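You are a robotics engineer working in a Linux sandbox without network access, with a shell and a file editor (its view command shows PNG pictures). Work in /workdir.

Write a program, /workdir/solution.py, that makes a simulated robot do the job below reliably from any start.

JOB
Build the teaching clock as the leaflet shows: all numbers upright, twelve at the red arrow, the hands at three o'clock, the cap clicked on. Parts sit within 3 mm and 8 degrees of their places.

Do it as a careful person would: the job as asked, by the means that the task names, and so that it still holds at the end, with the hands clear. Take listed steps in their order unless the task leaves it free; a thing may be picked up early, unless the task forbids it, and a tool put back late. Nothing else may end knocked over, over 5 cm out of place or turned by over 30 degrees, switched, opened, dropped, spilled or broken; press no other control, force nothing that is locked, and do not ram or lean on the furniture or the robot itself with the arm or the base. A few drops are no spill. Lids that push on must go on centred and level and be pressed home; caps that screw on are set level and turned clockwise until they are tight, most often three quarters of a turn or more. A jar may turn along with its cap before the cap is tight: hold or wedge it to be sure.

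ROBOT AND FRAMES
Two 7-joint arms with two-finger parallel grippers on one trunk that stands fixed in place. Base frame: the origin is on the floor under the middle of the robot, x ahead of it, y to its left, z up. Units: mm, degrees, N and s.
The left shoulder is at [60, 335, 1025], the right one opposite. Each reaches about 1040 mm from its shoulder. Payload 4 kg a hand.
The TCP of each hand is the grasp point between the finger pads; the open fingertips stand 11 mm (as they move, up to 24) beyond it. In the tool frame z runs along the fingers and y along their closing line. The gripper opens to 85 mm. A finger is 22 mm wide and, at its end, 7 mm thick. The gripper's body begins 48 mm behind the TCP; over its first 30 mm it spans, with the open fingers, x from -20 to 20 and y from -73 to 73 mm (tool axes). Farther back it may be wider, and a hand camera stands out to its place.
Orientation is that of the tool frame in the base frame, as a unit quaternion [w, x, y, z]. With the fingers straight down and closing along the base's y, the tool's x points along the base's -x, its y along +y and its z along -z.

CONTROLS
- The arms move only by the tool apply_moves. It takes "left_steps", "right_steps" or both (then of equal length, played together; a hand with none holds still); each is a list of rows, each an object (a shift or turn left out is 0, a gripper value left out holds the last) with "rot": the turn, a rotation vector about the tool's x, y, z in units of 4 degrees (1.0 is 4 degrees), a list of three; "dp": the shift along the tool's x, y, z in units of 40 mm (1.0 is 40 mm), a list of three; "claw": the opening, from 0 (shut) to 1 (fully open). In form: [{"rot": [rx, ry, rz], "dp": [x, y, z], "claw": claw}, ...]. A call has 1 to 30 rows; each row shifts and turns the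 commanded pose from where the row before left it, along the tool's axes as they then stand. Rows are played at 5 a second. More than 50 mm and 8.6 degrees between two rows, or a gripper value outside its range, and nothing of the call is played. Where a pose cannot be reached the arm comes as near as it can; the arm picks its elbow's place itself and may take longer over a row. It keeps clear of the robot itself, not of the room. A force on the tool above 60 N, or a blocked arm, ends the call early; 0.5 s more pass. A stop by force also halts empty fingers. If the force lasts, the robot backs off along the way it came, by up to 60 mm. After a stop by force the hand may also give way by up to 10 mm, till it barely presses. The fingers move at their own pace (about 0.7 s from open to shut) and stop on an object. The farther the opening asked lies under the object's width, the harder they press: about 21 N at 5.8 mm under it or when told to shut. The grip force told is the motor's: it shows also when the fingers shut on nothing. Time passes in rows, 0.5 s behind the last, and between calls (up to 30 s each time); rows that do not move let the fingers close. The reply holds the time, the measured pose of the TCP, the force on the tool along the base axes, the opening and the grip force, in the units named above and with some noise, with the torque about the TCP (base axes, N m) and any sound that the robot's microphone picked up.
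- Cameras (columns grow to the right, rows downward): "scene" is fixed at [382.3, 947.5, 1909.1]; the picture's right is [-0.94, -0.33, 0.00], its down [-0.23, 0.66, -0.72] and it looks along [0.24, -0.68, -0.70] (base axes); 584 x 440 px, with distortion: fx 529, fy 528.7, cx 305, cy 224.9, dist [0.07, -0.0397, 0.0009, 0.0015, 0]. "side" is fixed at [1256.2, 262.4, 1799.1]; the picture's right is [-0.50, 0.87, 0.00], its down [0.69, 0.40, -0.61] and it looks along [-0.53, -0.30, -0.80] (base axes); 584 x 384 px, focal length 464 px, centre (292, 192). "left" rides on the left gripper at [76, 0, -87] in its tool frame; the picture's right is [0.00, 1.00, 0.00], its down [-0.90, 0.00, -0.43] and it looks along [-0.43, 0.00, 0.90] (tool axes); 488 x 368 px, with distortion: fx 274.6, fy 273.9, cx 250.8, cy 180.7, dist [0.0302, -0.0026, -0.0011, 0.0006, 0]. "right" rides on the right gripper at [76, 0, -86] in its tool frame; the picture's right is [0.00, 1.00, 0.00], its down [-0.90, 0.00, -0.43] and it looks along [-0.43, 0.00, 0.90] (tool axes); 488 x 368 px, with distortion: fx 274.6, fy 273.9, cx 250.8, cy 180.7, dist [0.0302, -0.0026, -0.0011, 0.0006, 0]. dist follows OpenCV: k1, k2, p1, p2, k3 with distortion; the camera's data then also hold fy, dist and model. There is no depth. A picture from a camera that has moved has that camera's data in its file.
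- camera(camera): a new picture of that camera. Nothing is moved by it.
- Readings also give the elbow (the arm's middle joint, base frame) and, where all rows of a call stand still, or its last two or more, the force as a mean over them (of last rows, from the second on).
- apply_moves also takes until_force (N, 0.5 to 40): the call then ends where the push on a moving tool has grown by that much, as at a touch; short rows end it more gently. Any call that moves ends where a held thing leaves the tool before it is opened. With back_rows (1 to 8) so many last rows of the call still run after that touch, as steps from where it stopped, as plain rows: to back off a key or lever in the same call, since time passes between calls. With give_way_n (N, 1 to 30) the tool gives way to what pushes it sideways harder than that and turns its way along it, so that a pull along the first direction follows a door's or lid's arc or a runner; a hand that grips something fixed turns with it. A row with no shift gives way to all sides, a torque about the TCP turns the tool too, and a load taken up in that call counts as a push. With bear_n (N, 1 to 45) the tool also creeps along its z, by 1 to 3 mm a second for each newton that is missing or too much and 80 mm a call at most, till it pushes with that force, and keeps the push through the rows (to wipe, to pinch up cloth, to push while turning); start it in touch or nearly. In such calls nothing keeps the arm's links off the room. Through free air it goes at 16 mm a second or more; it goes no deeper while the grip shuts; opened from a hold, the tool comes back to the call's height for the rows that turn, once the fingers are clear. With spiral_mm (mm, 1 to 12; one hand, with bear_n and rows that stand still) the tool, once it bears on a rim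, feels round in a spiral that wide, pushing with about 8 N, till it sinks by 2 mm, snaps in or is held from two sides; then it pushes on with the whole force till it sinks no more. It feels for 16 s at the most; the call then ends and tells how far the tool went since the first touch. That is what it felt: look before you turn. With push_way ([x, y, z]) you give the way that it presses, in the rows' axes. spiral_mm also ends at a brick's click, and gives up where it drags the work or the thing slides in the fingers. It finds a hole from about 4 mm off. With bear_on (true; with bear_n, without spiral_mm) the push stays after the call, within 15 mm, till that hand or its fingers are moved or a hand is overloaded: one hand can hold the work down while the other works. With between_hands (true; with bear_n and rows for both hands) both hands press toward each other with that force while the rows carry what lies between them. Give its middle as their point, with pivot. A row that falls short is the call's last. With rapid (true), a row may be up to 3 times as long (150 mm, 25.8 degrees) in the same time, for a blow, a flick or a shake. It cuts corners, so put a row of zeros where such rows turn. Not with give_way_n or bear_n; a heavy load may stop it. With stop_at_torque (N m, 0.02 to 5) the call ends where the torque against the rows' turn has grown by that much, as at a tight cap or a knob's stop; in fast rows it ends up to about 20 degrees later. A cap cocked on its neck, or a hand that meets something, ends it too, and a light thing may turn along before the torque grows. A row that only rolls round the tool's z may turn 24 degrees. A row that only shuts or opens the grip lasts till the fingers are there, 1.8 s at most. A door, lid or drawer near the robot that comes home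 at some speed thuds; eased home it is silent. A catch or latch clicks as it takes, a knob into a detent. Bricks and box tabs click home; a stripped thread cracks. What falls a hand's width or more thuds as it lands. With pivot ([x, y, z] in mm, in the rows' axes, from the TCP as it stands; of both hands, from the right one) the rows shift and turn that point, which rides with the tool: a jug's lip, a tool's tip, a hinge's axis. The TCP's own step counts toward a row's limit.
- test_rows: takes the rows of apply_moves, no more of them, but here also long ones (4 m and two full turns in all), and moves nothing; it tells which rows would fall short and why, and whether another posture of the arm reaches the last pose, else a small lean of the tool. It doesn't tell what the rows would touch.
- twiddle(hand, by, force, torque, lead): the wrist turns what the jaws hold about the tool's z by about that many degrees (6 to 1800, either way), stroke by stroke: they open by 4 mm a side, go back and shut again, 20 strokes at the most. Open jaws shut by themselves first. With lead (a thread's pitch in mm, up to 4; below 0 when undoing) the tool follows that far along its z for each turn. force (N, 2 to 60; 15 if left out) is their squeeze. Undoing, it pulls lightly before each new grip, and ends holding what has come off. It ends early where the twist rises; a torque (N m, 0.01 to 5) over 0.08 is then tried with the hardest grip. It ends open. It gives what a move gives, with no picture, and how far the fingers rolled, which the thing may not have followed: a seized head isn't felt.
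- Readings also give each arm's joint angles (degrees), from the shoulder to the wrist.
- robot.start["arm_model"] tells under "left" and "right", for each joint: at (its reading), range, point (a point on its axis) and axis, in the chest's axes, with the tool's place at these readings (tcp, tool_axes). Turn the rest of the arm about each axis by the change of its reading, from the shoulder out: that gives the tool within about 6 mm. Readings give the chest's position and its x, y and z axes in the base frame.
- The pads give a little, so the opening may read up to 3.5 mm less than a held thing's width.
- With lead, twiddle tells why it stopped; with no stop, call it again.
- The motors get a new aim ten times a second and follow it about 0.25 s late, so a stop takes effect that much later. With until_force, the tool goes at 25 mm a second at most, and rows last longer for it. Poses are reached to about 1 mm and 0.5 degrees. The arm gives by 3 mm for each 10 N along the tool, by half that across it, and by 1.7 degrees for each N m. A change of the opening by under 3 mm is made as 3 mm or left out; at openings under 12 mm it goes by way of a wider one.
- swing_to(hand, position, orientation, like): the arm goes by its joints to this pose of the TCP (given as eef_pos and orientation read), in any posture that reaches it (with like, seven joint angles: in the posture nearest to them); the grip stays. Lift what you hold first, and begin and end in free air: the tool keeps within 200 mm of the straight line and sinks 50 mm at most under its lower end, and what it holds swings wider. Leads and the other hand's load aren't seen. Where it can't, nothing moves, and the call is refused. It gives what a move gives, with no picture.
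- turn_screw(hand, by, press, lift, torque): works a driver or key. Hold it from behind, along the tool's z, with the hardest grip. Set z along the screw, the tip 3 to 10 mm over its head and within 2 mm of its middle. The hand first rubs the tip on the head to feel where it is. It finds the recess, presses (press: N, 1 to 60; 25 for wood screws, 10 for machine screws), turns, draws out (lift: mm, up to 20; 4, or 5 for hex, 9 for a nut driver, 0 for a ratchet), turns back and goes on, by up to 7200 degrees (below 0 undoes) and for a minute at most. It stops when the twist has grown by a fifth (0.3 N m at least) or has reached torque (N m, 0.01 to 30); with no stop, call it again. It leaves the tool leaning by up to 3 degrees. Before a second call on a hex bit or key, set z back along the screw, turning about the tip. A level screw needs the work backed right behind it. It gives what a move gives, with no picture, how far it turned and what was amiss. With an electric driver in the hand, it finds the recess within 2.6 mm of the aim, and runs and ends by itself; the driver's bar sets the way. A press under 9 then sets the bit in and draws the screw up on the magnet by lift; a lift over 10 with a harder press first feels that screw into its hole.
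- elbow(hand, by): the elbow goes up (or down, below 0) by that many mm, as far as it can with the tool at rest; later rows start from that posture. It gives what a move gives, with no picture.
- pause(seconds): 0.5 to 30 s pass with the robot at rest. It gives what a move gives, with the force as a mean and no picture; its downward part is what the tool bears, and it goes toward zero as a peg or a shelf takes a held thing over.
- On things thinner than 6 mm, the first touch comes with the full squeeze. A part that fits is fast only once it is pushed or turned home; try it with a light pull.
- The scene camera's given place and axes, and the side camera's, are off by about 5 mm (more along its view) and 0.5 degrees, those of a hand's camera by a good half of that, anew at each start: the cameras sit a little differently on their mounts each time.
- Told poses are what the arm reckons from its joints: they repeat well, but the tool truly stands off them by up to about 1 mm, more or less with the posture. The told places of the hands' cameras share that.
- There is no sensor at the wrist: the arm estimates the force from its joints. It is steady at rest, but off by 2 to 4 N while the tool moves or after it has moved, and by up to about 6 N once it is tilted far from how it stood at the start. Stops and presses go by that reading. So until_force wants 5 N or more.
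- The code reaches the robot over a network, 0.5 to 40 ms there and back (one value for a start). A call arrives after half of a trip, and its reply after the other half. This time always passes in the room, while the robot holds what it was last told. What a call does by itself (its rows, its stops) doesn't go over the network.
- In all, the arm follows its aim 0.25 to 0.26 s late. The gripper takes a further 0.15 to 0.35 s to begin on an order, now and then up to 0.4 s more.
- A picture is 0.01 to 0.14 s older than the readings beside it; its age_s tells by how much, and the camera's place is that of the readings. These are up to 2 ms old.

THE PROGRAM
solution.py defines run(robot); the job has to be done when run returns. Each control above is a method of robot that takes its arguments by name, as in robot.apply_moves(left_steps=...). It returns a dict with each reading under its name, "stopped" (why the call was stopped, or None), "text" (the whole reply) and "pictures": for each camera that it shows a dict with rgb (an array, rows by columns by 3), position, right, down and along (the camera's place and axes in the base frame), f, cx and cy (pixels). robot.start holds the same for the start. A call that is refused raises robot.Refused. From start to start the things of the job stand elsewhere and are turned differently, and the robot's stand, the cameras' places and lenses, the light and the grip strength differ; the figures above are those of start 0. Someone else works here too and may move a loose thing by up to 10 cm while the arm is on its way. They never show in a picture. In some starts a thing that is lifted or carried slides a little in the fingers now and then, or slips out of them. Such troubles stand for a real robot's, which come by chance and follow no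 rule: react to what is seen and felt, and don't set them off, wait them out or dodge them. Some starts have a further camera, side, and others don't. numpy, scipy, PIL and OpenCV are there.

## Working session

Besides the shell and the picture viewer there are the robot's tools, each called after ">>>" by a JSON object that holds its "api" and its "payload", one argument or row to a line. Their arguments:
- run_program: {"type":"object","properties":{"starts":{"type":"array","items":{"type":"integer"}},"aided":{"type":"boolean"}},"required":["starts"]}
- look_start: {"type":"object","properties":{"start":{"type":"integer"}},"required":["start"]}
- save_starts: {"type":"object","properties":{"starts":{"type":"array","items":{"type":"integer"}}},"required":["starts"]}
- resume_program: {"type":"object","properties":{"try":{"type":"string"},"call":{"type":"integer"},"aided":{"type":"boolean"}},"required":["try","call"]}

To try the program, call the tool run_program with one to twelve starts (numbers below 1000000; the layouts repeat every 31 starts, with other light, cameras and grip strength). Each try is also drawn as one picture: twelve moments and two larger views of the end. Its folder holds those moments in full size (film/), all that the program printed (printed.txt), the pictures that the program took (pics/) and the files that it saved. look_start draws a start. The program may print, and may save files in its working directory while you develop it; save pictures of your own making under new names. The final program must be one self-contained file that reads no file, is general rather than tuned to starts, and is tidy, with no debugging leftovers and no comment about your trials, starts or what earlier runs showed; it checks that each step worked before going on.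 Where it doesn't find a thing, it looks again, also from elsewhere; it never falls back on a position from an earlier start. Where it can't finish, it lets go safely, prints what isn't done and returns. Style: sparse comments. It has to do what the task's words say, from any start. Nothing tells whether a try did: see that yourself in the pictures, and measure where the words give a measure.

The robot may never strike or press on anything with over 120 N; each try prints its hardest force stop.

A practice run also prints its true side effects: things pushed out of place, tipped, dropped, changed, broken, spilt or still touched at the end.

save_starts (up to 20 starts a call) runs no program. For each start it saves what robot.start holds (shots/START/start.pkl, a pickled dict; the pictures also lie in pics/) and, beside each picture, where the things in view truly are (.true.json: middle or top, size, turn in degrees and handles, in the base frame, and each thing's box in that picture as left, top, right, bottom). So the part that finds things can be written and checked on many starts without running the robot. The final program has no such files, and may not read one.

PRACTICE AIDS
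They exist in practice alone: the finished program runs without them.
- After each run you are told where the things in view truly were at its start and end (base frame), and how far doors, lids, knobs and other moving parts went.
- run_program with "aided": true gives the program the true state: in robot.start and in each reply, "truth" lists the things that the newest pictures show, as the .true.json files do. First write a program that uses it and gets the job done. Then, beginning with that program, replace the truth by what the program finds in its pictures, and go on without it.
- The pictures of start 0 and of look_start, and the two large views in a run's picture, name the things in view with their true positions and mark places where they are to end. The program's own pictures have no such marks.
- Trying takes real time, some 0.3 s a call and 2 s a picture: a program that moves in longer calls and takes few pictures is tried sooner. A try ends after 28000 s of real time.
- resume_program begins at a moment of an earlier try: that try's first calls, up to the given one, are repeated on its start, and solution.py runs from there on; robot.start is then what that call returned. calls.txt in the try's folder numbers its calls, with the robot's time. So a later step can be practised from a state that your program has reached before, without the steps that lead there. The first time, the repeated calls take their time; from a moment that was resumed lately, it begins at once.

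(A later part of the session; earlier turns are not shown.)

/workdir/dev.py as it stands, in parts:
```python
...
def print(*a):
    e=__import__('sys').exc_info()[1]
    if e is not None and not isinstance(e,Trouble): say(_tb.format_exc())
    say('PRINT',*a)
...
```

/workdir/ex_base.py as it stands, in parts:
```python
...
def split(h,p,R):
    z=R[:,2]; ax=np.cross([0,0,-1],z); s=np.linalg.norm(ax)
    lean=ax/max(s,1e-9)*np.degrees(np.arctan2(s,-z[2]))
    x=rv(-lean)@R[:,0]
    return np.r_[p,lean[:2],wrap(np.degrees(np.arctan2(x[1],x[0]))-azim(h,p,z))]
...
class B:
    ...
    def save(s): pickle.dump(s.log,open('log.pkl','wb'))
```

View /workdir/runs/028_start158/film.png

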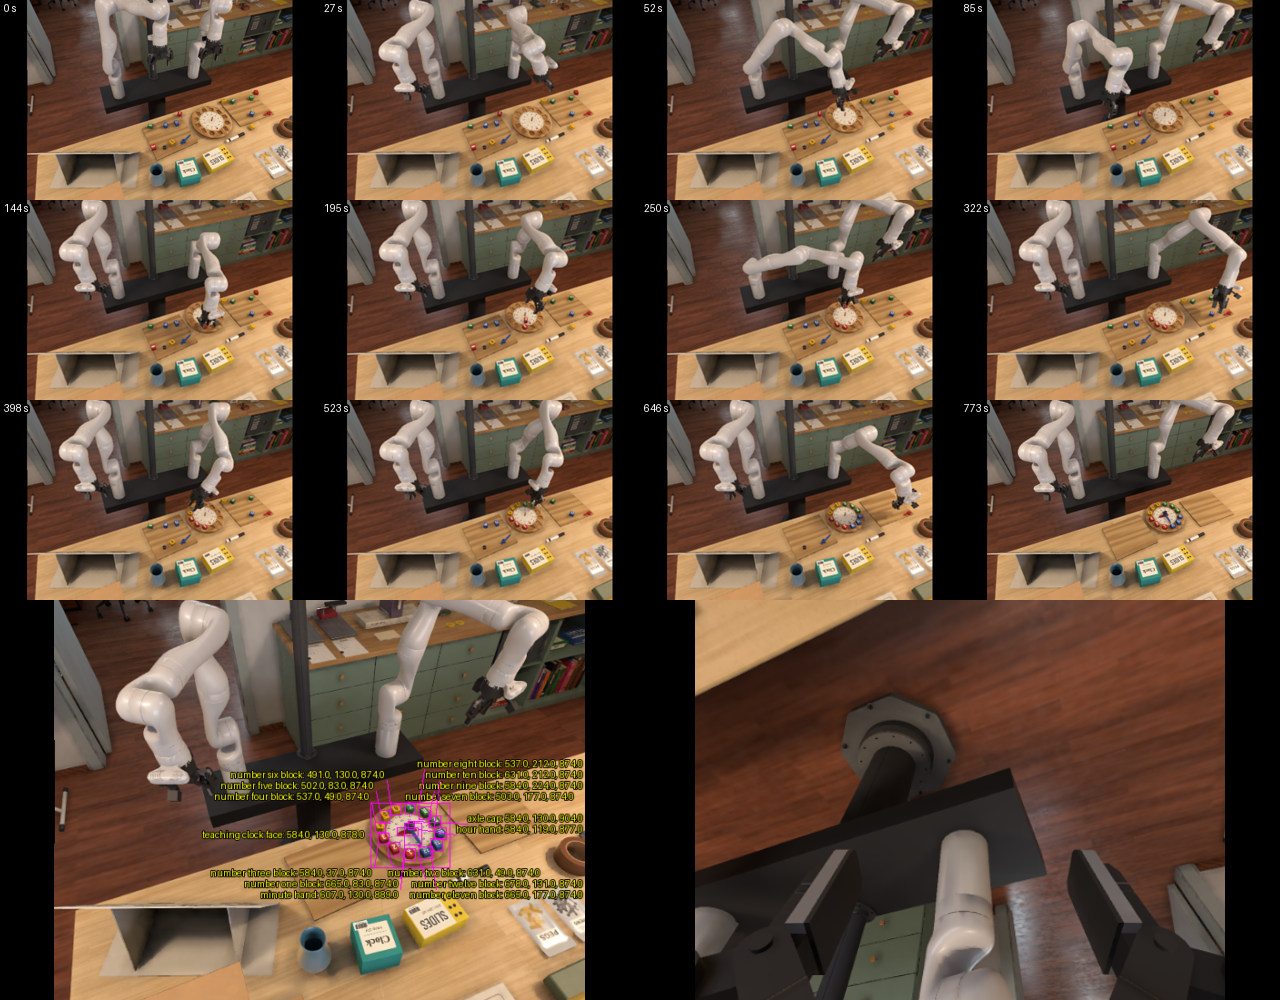

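```bash
cd /workdir && md5sum solution.py && for d in runs/027_* runs/028_* runs/029_*; do echo "$d: $(grep -c 'left the tool' $d/printed.txt) slips; $(grep -c 'no longer lies' $d/printed.txt) moved; $(grep -c 'not seen in its place' $d/printed.txt) notseen; $(tail -1 $d/printed.txt)"; done; echo; cat runs/02[789]_*/printed.txt | grep 'left the tool' | sed 's/ needs.*//' | sed 's/[0-9]\+//' | sort | uniq -c; grep -l 'left the tool' runs/02[789]_*/printed.txt | wc -l; ls runs/028_start154; ls runs/028_start154/pics | wc -l; grep -n -i -E 'thud|click|sound' runs/028_start154/calls.txt | head -20; head -5 runs/028_start154/calls.txt
```

```text
418db469581a563d87553584bb731b2b  solution.py
runs/027_start137: 2 slips; 1 moved; 0 notseen; The clock is built.
runs/027_start138: 0 slips; 0 moved; 0 notseen; The clock is built.
runs/027_start139: 1 slips; 1 moved; 0 notseen; The clock is built.
runs/027_start140: 1 slips; 0 moved; 0 notseen; The clock is built.
runs/027_start141: 0 slips; 0 moved; 0 notseen; The clock is built.
runs/027_start142: 0 slips; 0 moved; 0 notseen; The clock is built.
runs/027_start143: 2 slips; 0 moved; 0 notseen; The clock is built.
runs/027_start144: 0 slips; 1 moved; 0 notseen; The clock is built.
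runs/027_start145: 1 slips; 0 moved; 0 notseen; The clock is built.
runs/027_start146: 0 slips; 0 moved; 0 notseen; The clock is built.
runs/027_start147: 0 slips; 0 moved; 0 notseen; The clock is built.
runs/027_start148: 1 slips; 0 moved; 0 notseen; The clock is built.
runs/028_start149: 1 slips; 1 moved; 0 notseen; The clock is built.
runs/028_start150: 0 slips; 1 moved; 0 notseen; The clock is built.
runs/028_start151: 3 slips; 0 moved; 0 notseen; The clock is built.
runs/028_start152: 0 slips; 0 moved; 0 notseen; The clock is built.
runs/028_start153: 1 slips; 0 moved; 0 notseen; The clock is built.
runs/028_start154: 0 slips; 1 moved; 2 notseen; The clock is built.
runs/028_start155: 0 slips; 0 moved; 0 notseen; The clock is built.
runs/028_start156: 0 slips; 0 moved; 0 notseen; The clock is built.
runs/028_start157: 0 slips; 0 moved; 0 notseen; The clock is built.
runs/028_start158: 0 slips; 0 moved; 0 notseen; The clock is built.
runs/028_start159: 0 slips; 1 moved; 0 notseen; The clock is built.
runs/028_start160: 0 slips; 0 moved; 0 notseen; The clock is built.
runs/029_start161: 0 slips; 0 moved; 0 notseen; The clock is built.
runs/029_start162: 0 slips; 1 moved; 0 notseen; The clock is built.
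runs/029_start163: 2 slips; 0 moved; 0 notseen; The clock is built.
runs/029_start164: 0 slips; 0 moved; 0 notseen; The clock is built.
runs/029_start165: 0 slips; 0 moved; 0 notseen; The clock is built.
runs/029_start166: 1 slips; 0 moved; 0 notseen; The clock is built.
runs/029_start167: 0 slips; 0 moved; 0 notseen; The clock is built.

     15 The block 
      1 The hour hand
11
calls.txt
film
film.png
pics
printed.txt
solution.py
440
1 9.1 s swing_to
2 14.8 s apply_moves
3 17.4 s apply_moves
4 18.4 s pause
5 18.4 s camera
```

View /workdir/runs/028_start154/film.png

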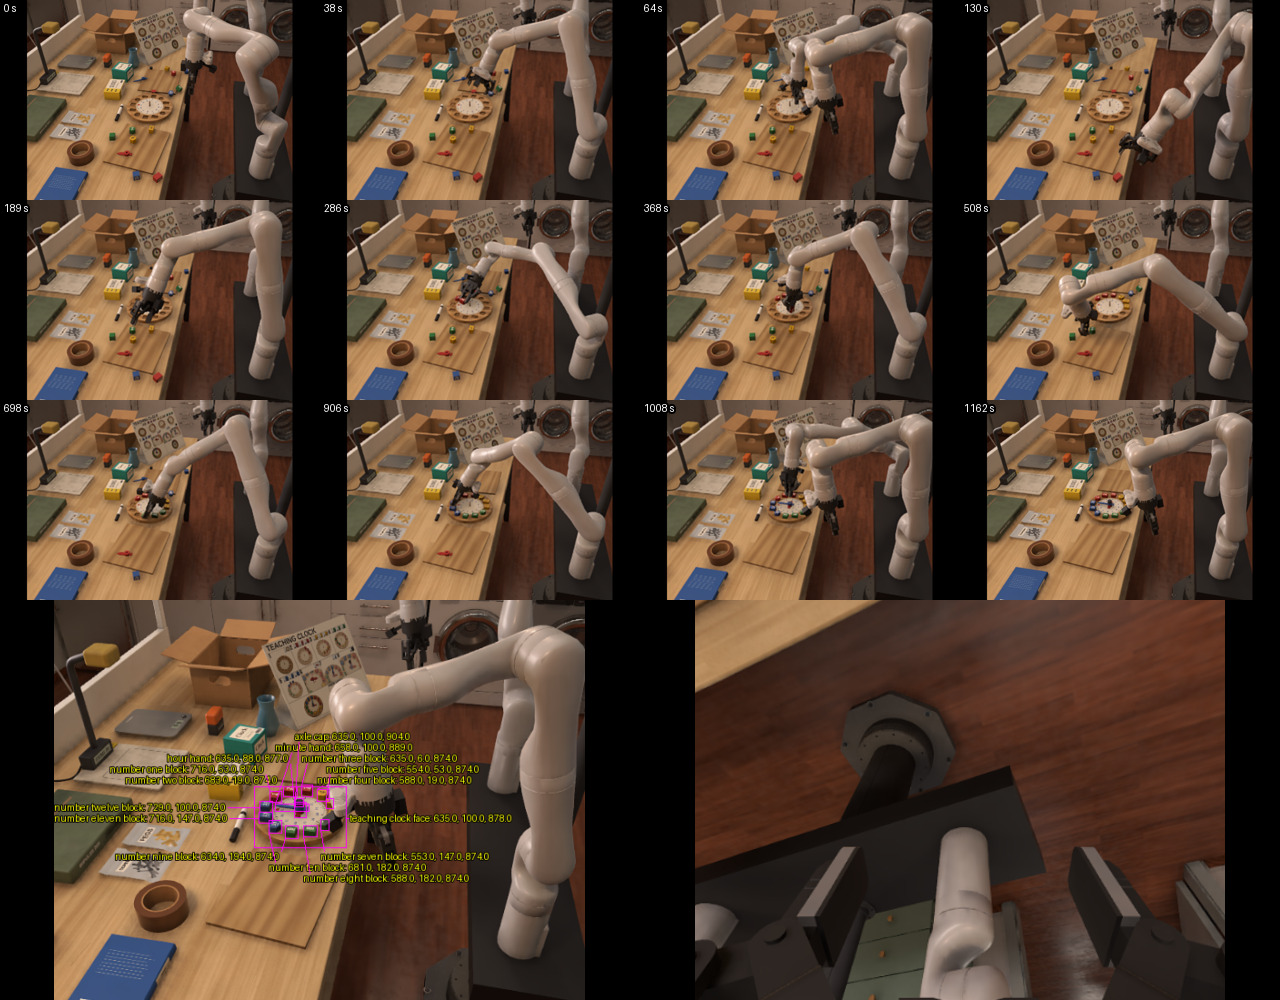

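```bash
cd /workdir && ls runs/028_start154/pics | grep png | tail -70 | tr '\n' ' '; echo; grep -n camera runs/028_start154/calls.txt | tail -70 | tr '\n' ';'; grep -n "not seen in its place" -B25 -A5 solution.py | head -120
```

```text
566_right.png 569_left.png 580_left.png 582_left.png 584_left.png 586_left.png 591_left.png 593_left.png 595_left.png 605_left.png 607_left.png 617_left.png 619_left.png 621_left.png 623_left.png 633_left.png 635_left.png 645_left.png 647_left.png 649_left.png 651_left.png 653_left.png 655_left.png 665_left.png 667_left.png 676_left.png 678_left.png 680_left.png 684_right.png 694_right.png 696_right.png 703_right.png 705_right.png 707_right.png 709_right.png 711_right.png 713_right.png 721_right.png 723_right.png 734_right.png 737_right.png 741_right.png 743_right.png 746_right.png 748_right.png 750_right.png 751_right.png 753_right.png 755_right.png 757_right.png 759_right.png 761_right.png 764_left.png 766_left.png 768_left.png 770_left.png 773_left.png 775_left.png 777_left.png 780_right.png 787_right.png 793_right.png 796_left.png 799_left.png 809_left.png 811_left.png 817_left.png 819_left.png 835_left.png 837_left.png 
520:520 801.3 s camera;523:523 815.4 s camera;533:533 827.1 s camera;535:535 828.6 s camera;537:537 830.8 s camera;539:539 832.6 s camera;544:544 839.3 s camera;546:546 842.5 s camera;548:548 845.1 s camera;558:558 854.4 s camera;560:560 856.7 s camera;569:569 864.2 s camera;571:571 867.4 s camera;573:573 871.5 s camera;575:575 883.0 s camera;585:585 896.9 s camera;587:587 899.9 s camera;596:596 907.0 s camera;598:598 909.1 s camera;600:600 913.8 s camera;602:602 915.8 s camera;604:604 918.7 s camera;606:606 920.8 s camera;616:616 933.1 s camera;618:618 934.4 s camera;627:627 943.6 s camera;629:629 945.6 s camera;631:631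 950.2 s camera;634:634 958.7 s camera;644:644 970.6 s camera;646:646 971.9 s camera;653:653 978.3 s camera;655:655 980.0 s camera;657:657 981.8 s camera;659:659 984.3 s camera;661:661 988.1 s camera;663:663 996.1 s camera;670:670 1008.4 s camera;672:672 1009.9 s camera;683:683 1019.5 s camera;686:686 1022.2 s camera;690:690 1029.2 s camera;692:692 1032.5 s camera;695:695 1034.1 s camera;697:697 1037.5 s camera;699:699 1040.0 s camera;700:700 1040.1 s camera;702:702 1041.8 s camera;704:704 1043.6 s camera;706:706 1045.2 s camera;708:708 1046.9 s camera;710:710 1049.9 s camera;713:713 1054.7 s camera;715:715 1056.8 s camera;717:717 1059.1 s camera;719:719 1060.7 s camera;721:721 1062.2 s camera;723:723 1069.2 s camera;725:725 1072.7 s camera;728:728 1093.5 s camera;735:735 1103.6 s camera;741:741 1110.7 s camera;744:744 1117.0 s camera;746:746 1120.9 s camera;756:756 1131.8 s camera;758:758 1133.1 s camera;764:764 1138.0 s camera;766:766 1139.6 s camera;782:782 1156.2 s camera;784:784 1158.0 s camera;1787-                self.travel(shifted(move.target @ move.grasp, 25 * UP))
1788-                self.see_held(self.arm.picture())
1789-                self.set_down(thing, move.target @ inverse(self.held[1]))
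1790-        except MISHAPS:
1791-            self.put_back(thing, move)
1792-            raise
1793-
1794-    def advance(self, part):
1795-        """Brings a loose part a move nearer to its seat. What sits on the axle is not lifted off again."""
1796-        covered = self.capped or any(later in self.mounted for later in self.parts[self.parts.index(part):])
1797-        thing = self.find_on_axle(part) if covered and isinstance(part, Pointer) else self.find(part)
1798-        error = offset(thing.pose, self.face @ part.seats[0])
1799-        on_axle = norm(error[:3]) < 15 if covered else norm(error[:3]) < 5 and thing.pose[2, 2] > 0.95
1800-        if isinstance(part, Block) or not on_axle:
1801-            try:
1802-                self.carry_once(thing)
1803-            except Hemmed:
1804-                self.drag(thing)
1805-        elif isinstance(part, Pointer) and abs(error[5]) > 3:
1806-            self.straighten(thing)
1807-        else:
1808-            self.loose.remove(thing)
1809-            self.mounted[part] = part.seats[0]
1810-            return
1811-        if part in self.mounted and not self.check(part, [self.arm.picture()]):
1812:            raise Trouble("it is not seen in its place")
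1813-
1814-    def put_back(self, thing, move):
1815-        """Returns the part to where it was taken; if it has fallen, notes where to look for it.
1816-
1817-        Where it fell over its seat, it may have gone home by itself.
```

```bash
cd /workdir && python3 - <<'E'
from PIL import Image, ImageDraw
names="713_right 721_right 723_right 734_right 737_right 741_right 743_right 746_right 750_right 753_right 757_right 761_right 764_left 770_left 780_right 793_right 799_left 811_left 819_left 837_left".split()
W,H=366,276
im=Image.new('RGB',(W*4,H*5))
for i,n in enumerate(names):
    p=Image.open(f'runs/028_start154/pics/{n}.png').convert('RGB').resize((W,H))
    ImageDraw.Draw(p).text((4,4),n,fill=(255,255,0))
    im.paste(p,((i%4)*W,(i//4)*H))
im.save('/tmp/m154.png')
E
```

```text
(no output)
```

View /tmp/m154.png

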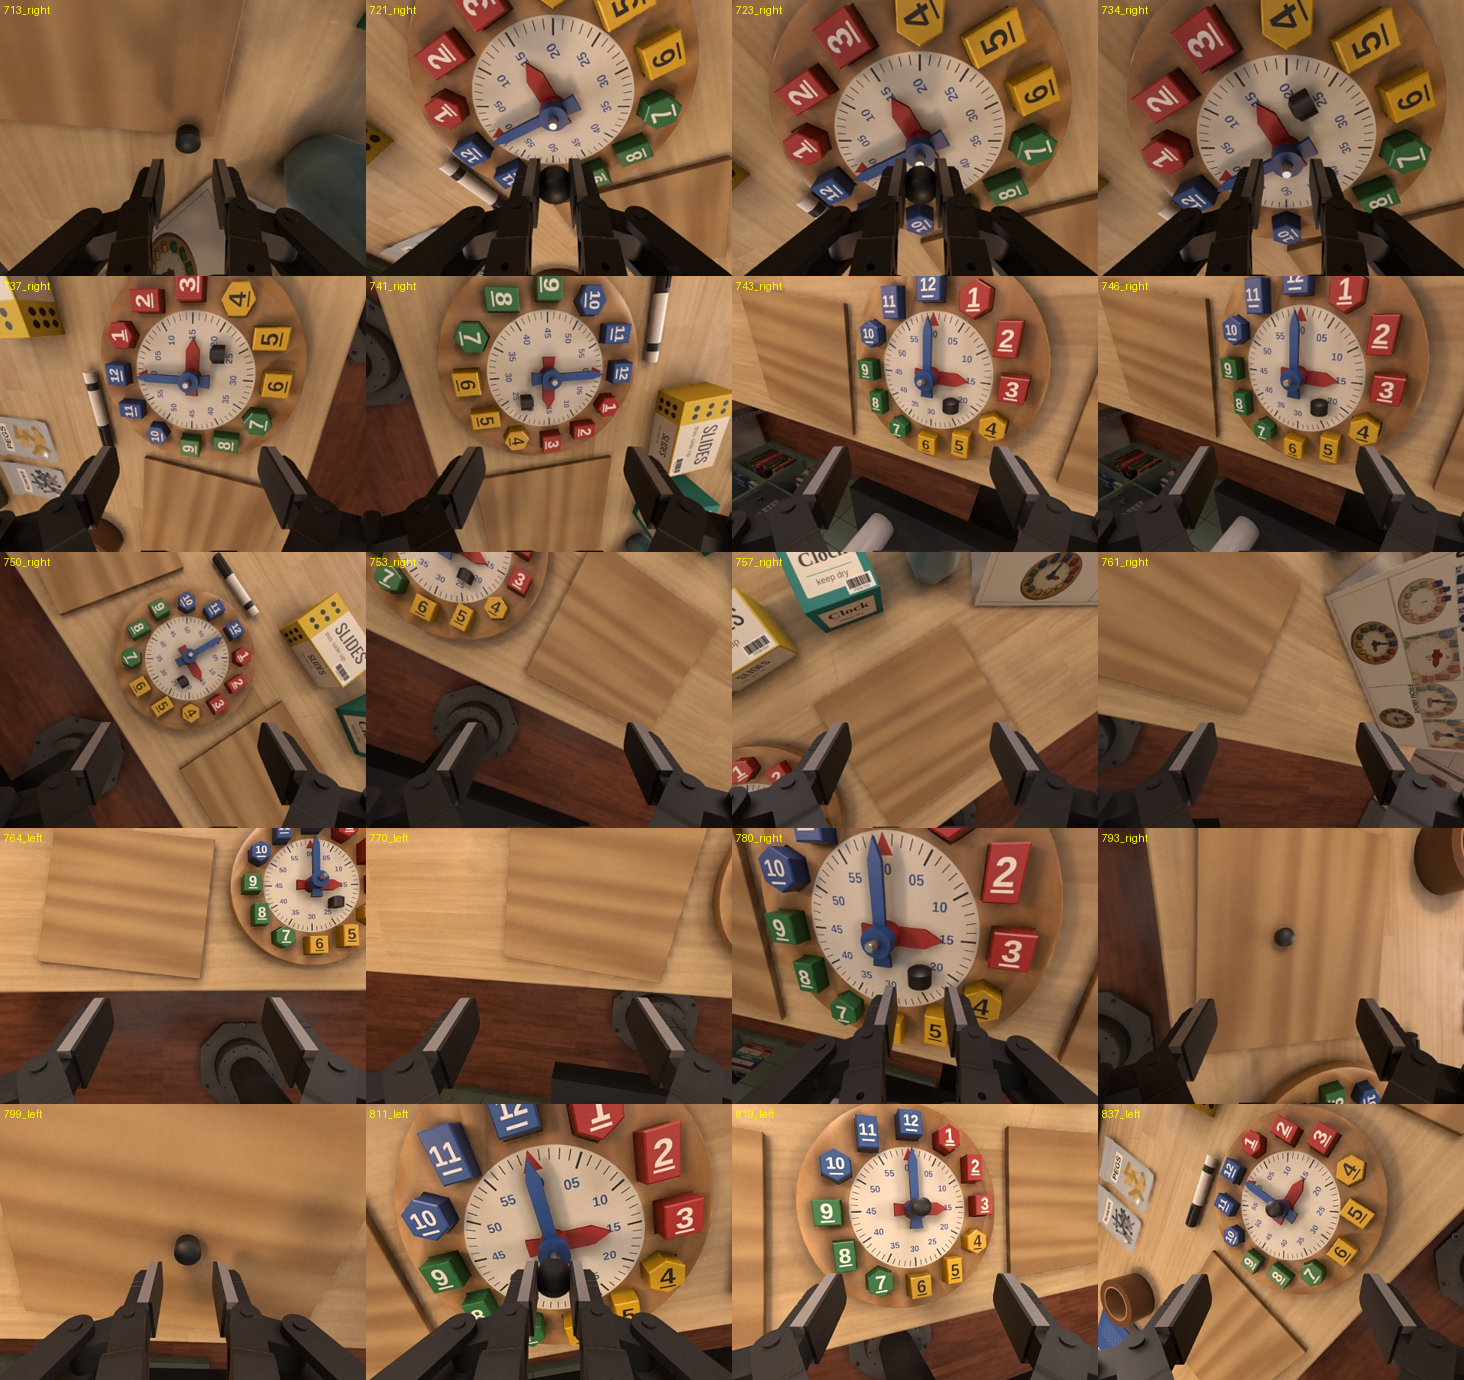

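```bash
cd /workdir && python3 - <<'E'
from PIL import Image, ImageDraw
import glob,os
fs=sorted(glob.glob('runs/028_start154/pics/*.png'))
fs=[f for f in fs if 395<=int(os.path.basename(f).split('_')[0])<=540]
print(len(fs))
W,H=244,184
n=7
im=Image.new('RGB',(W*n,H*((len(fs)+n-1)//n)))
for i,f in enumerate(fs):
    p=Image.open(f).convert('RGB').resize((W,H))
    ImageDraw.Draw(p).text((4,4),os.path.basename(f),fill=(255,255,0))
    im.paste(p,((i%n)*W,(i//n)*H))
im.save('/tmp/m154b.png')
E
```

```text
35
```

View /tmp/m154b.png

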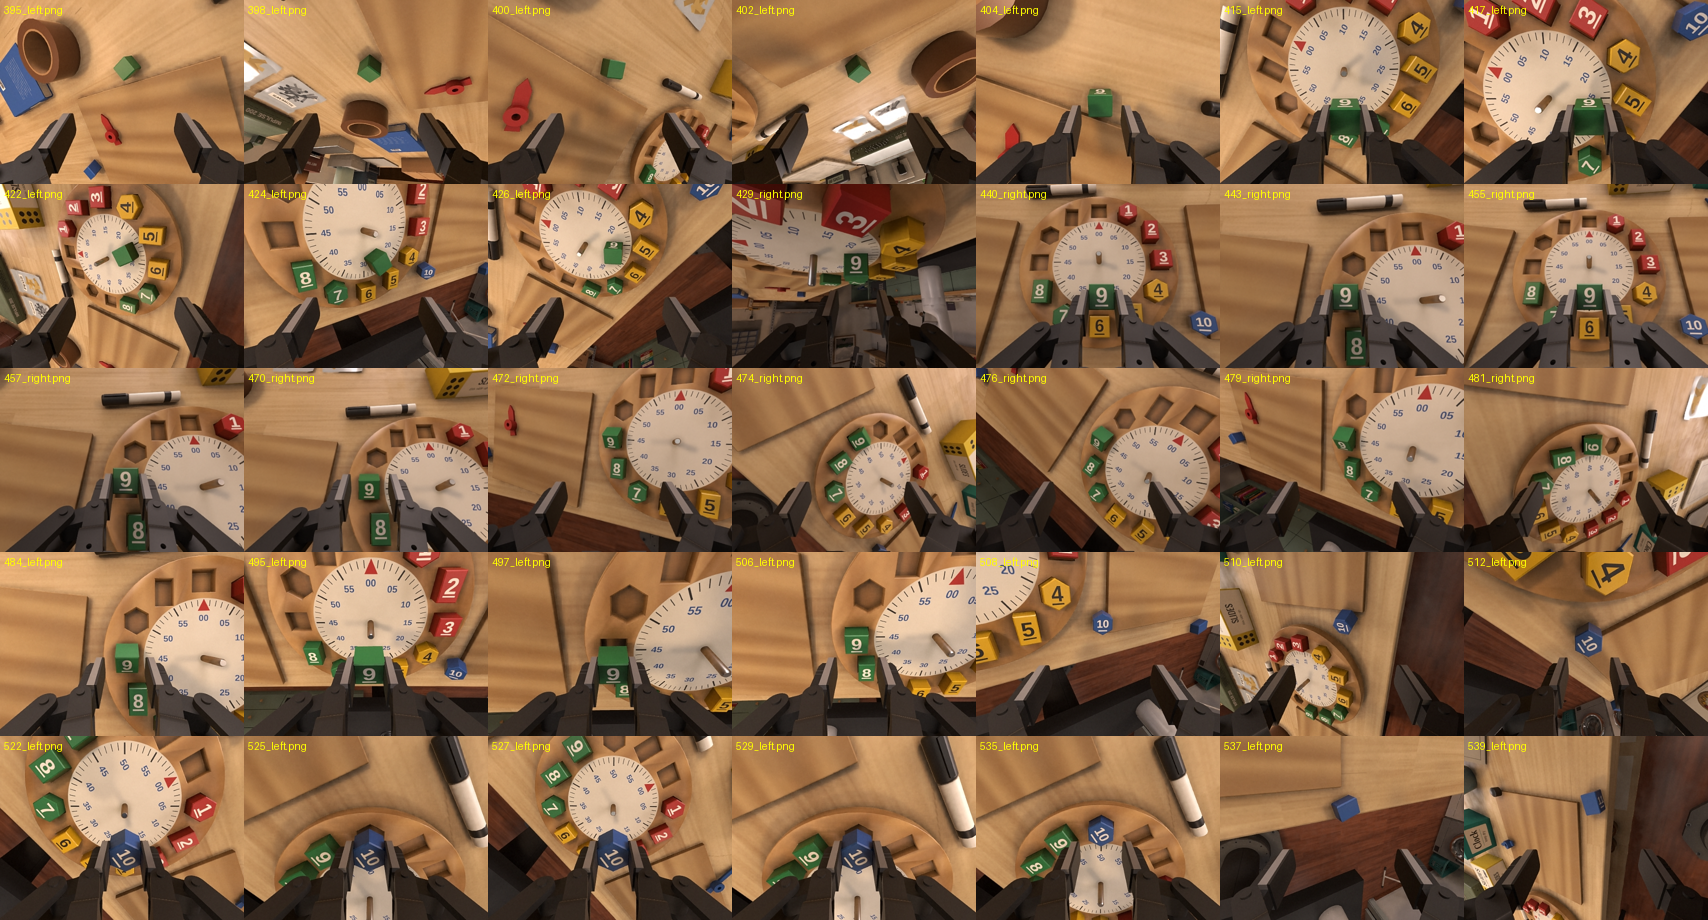

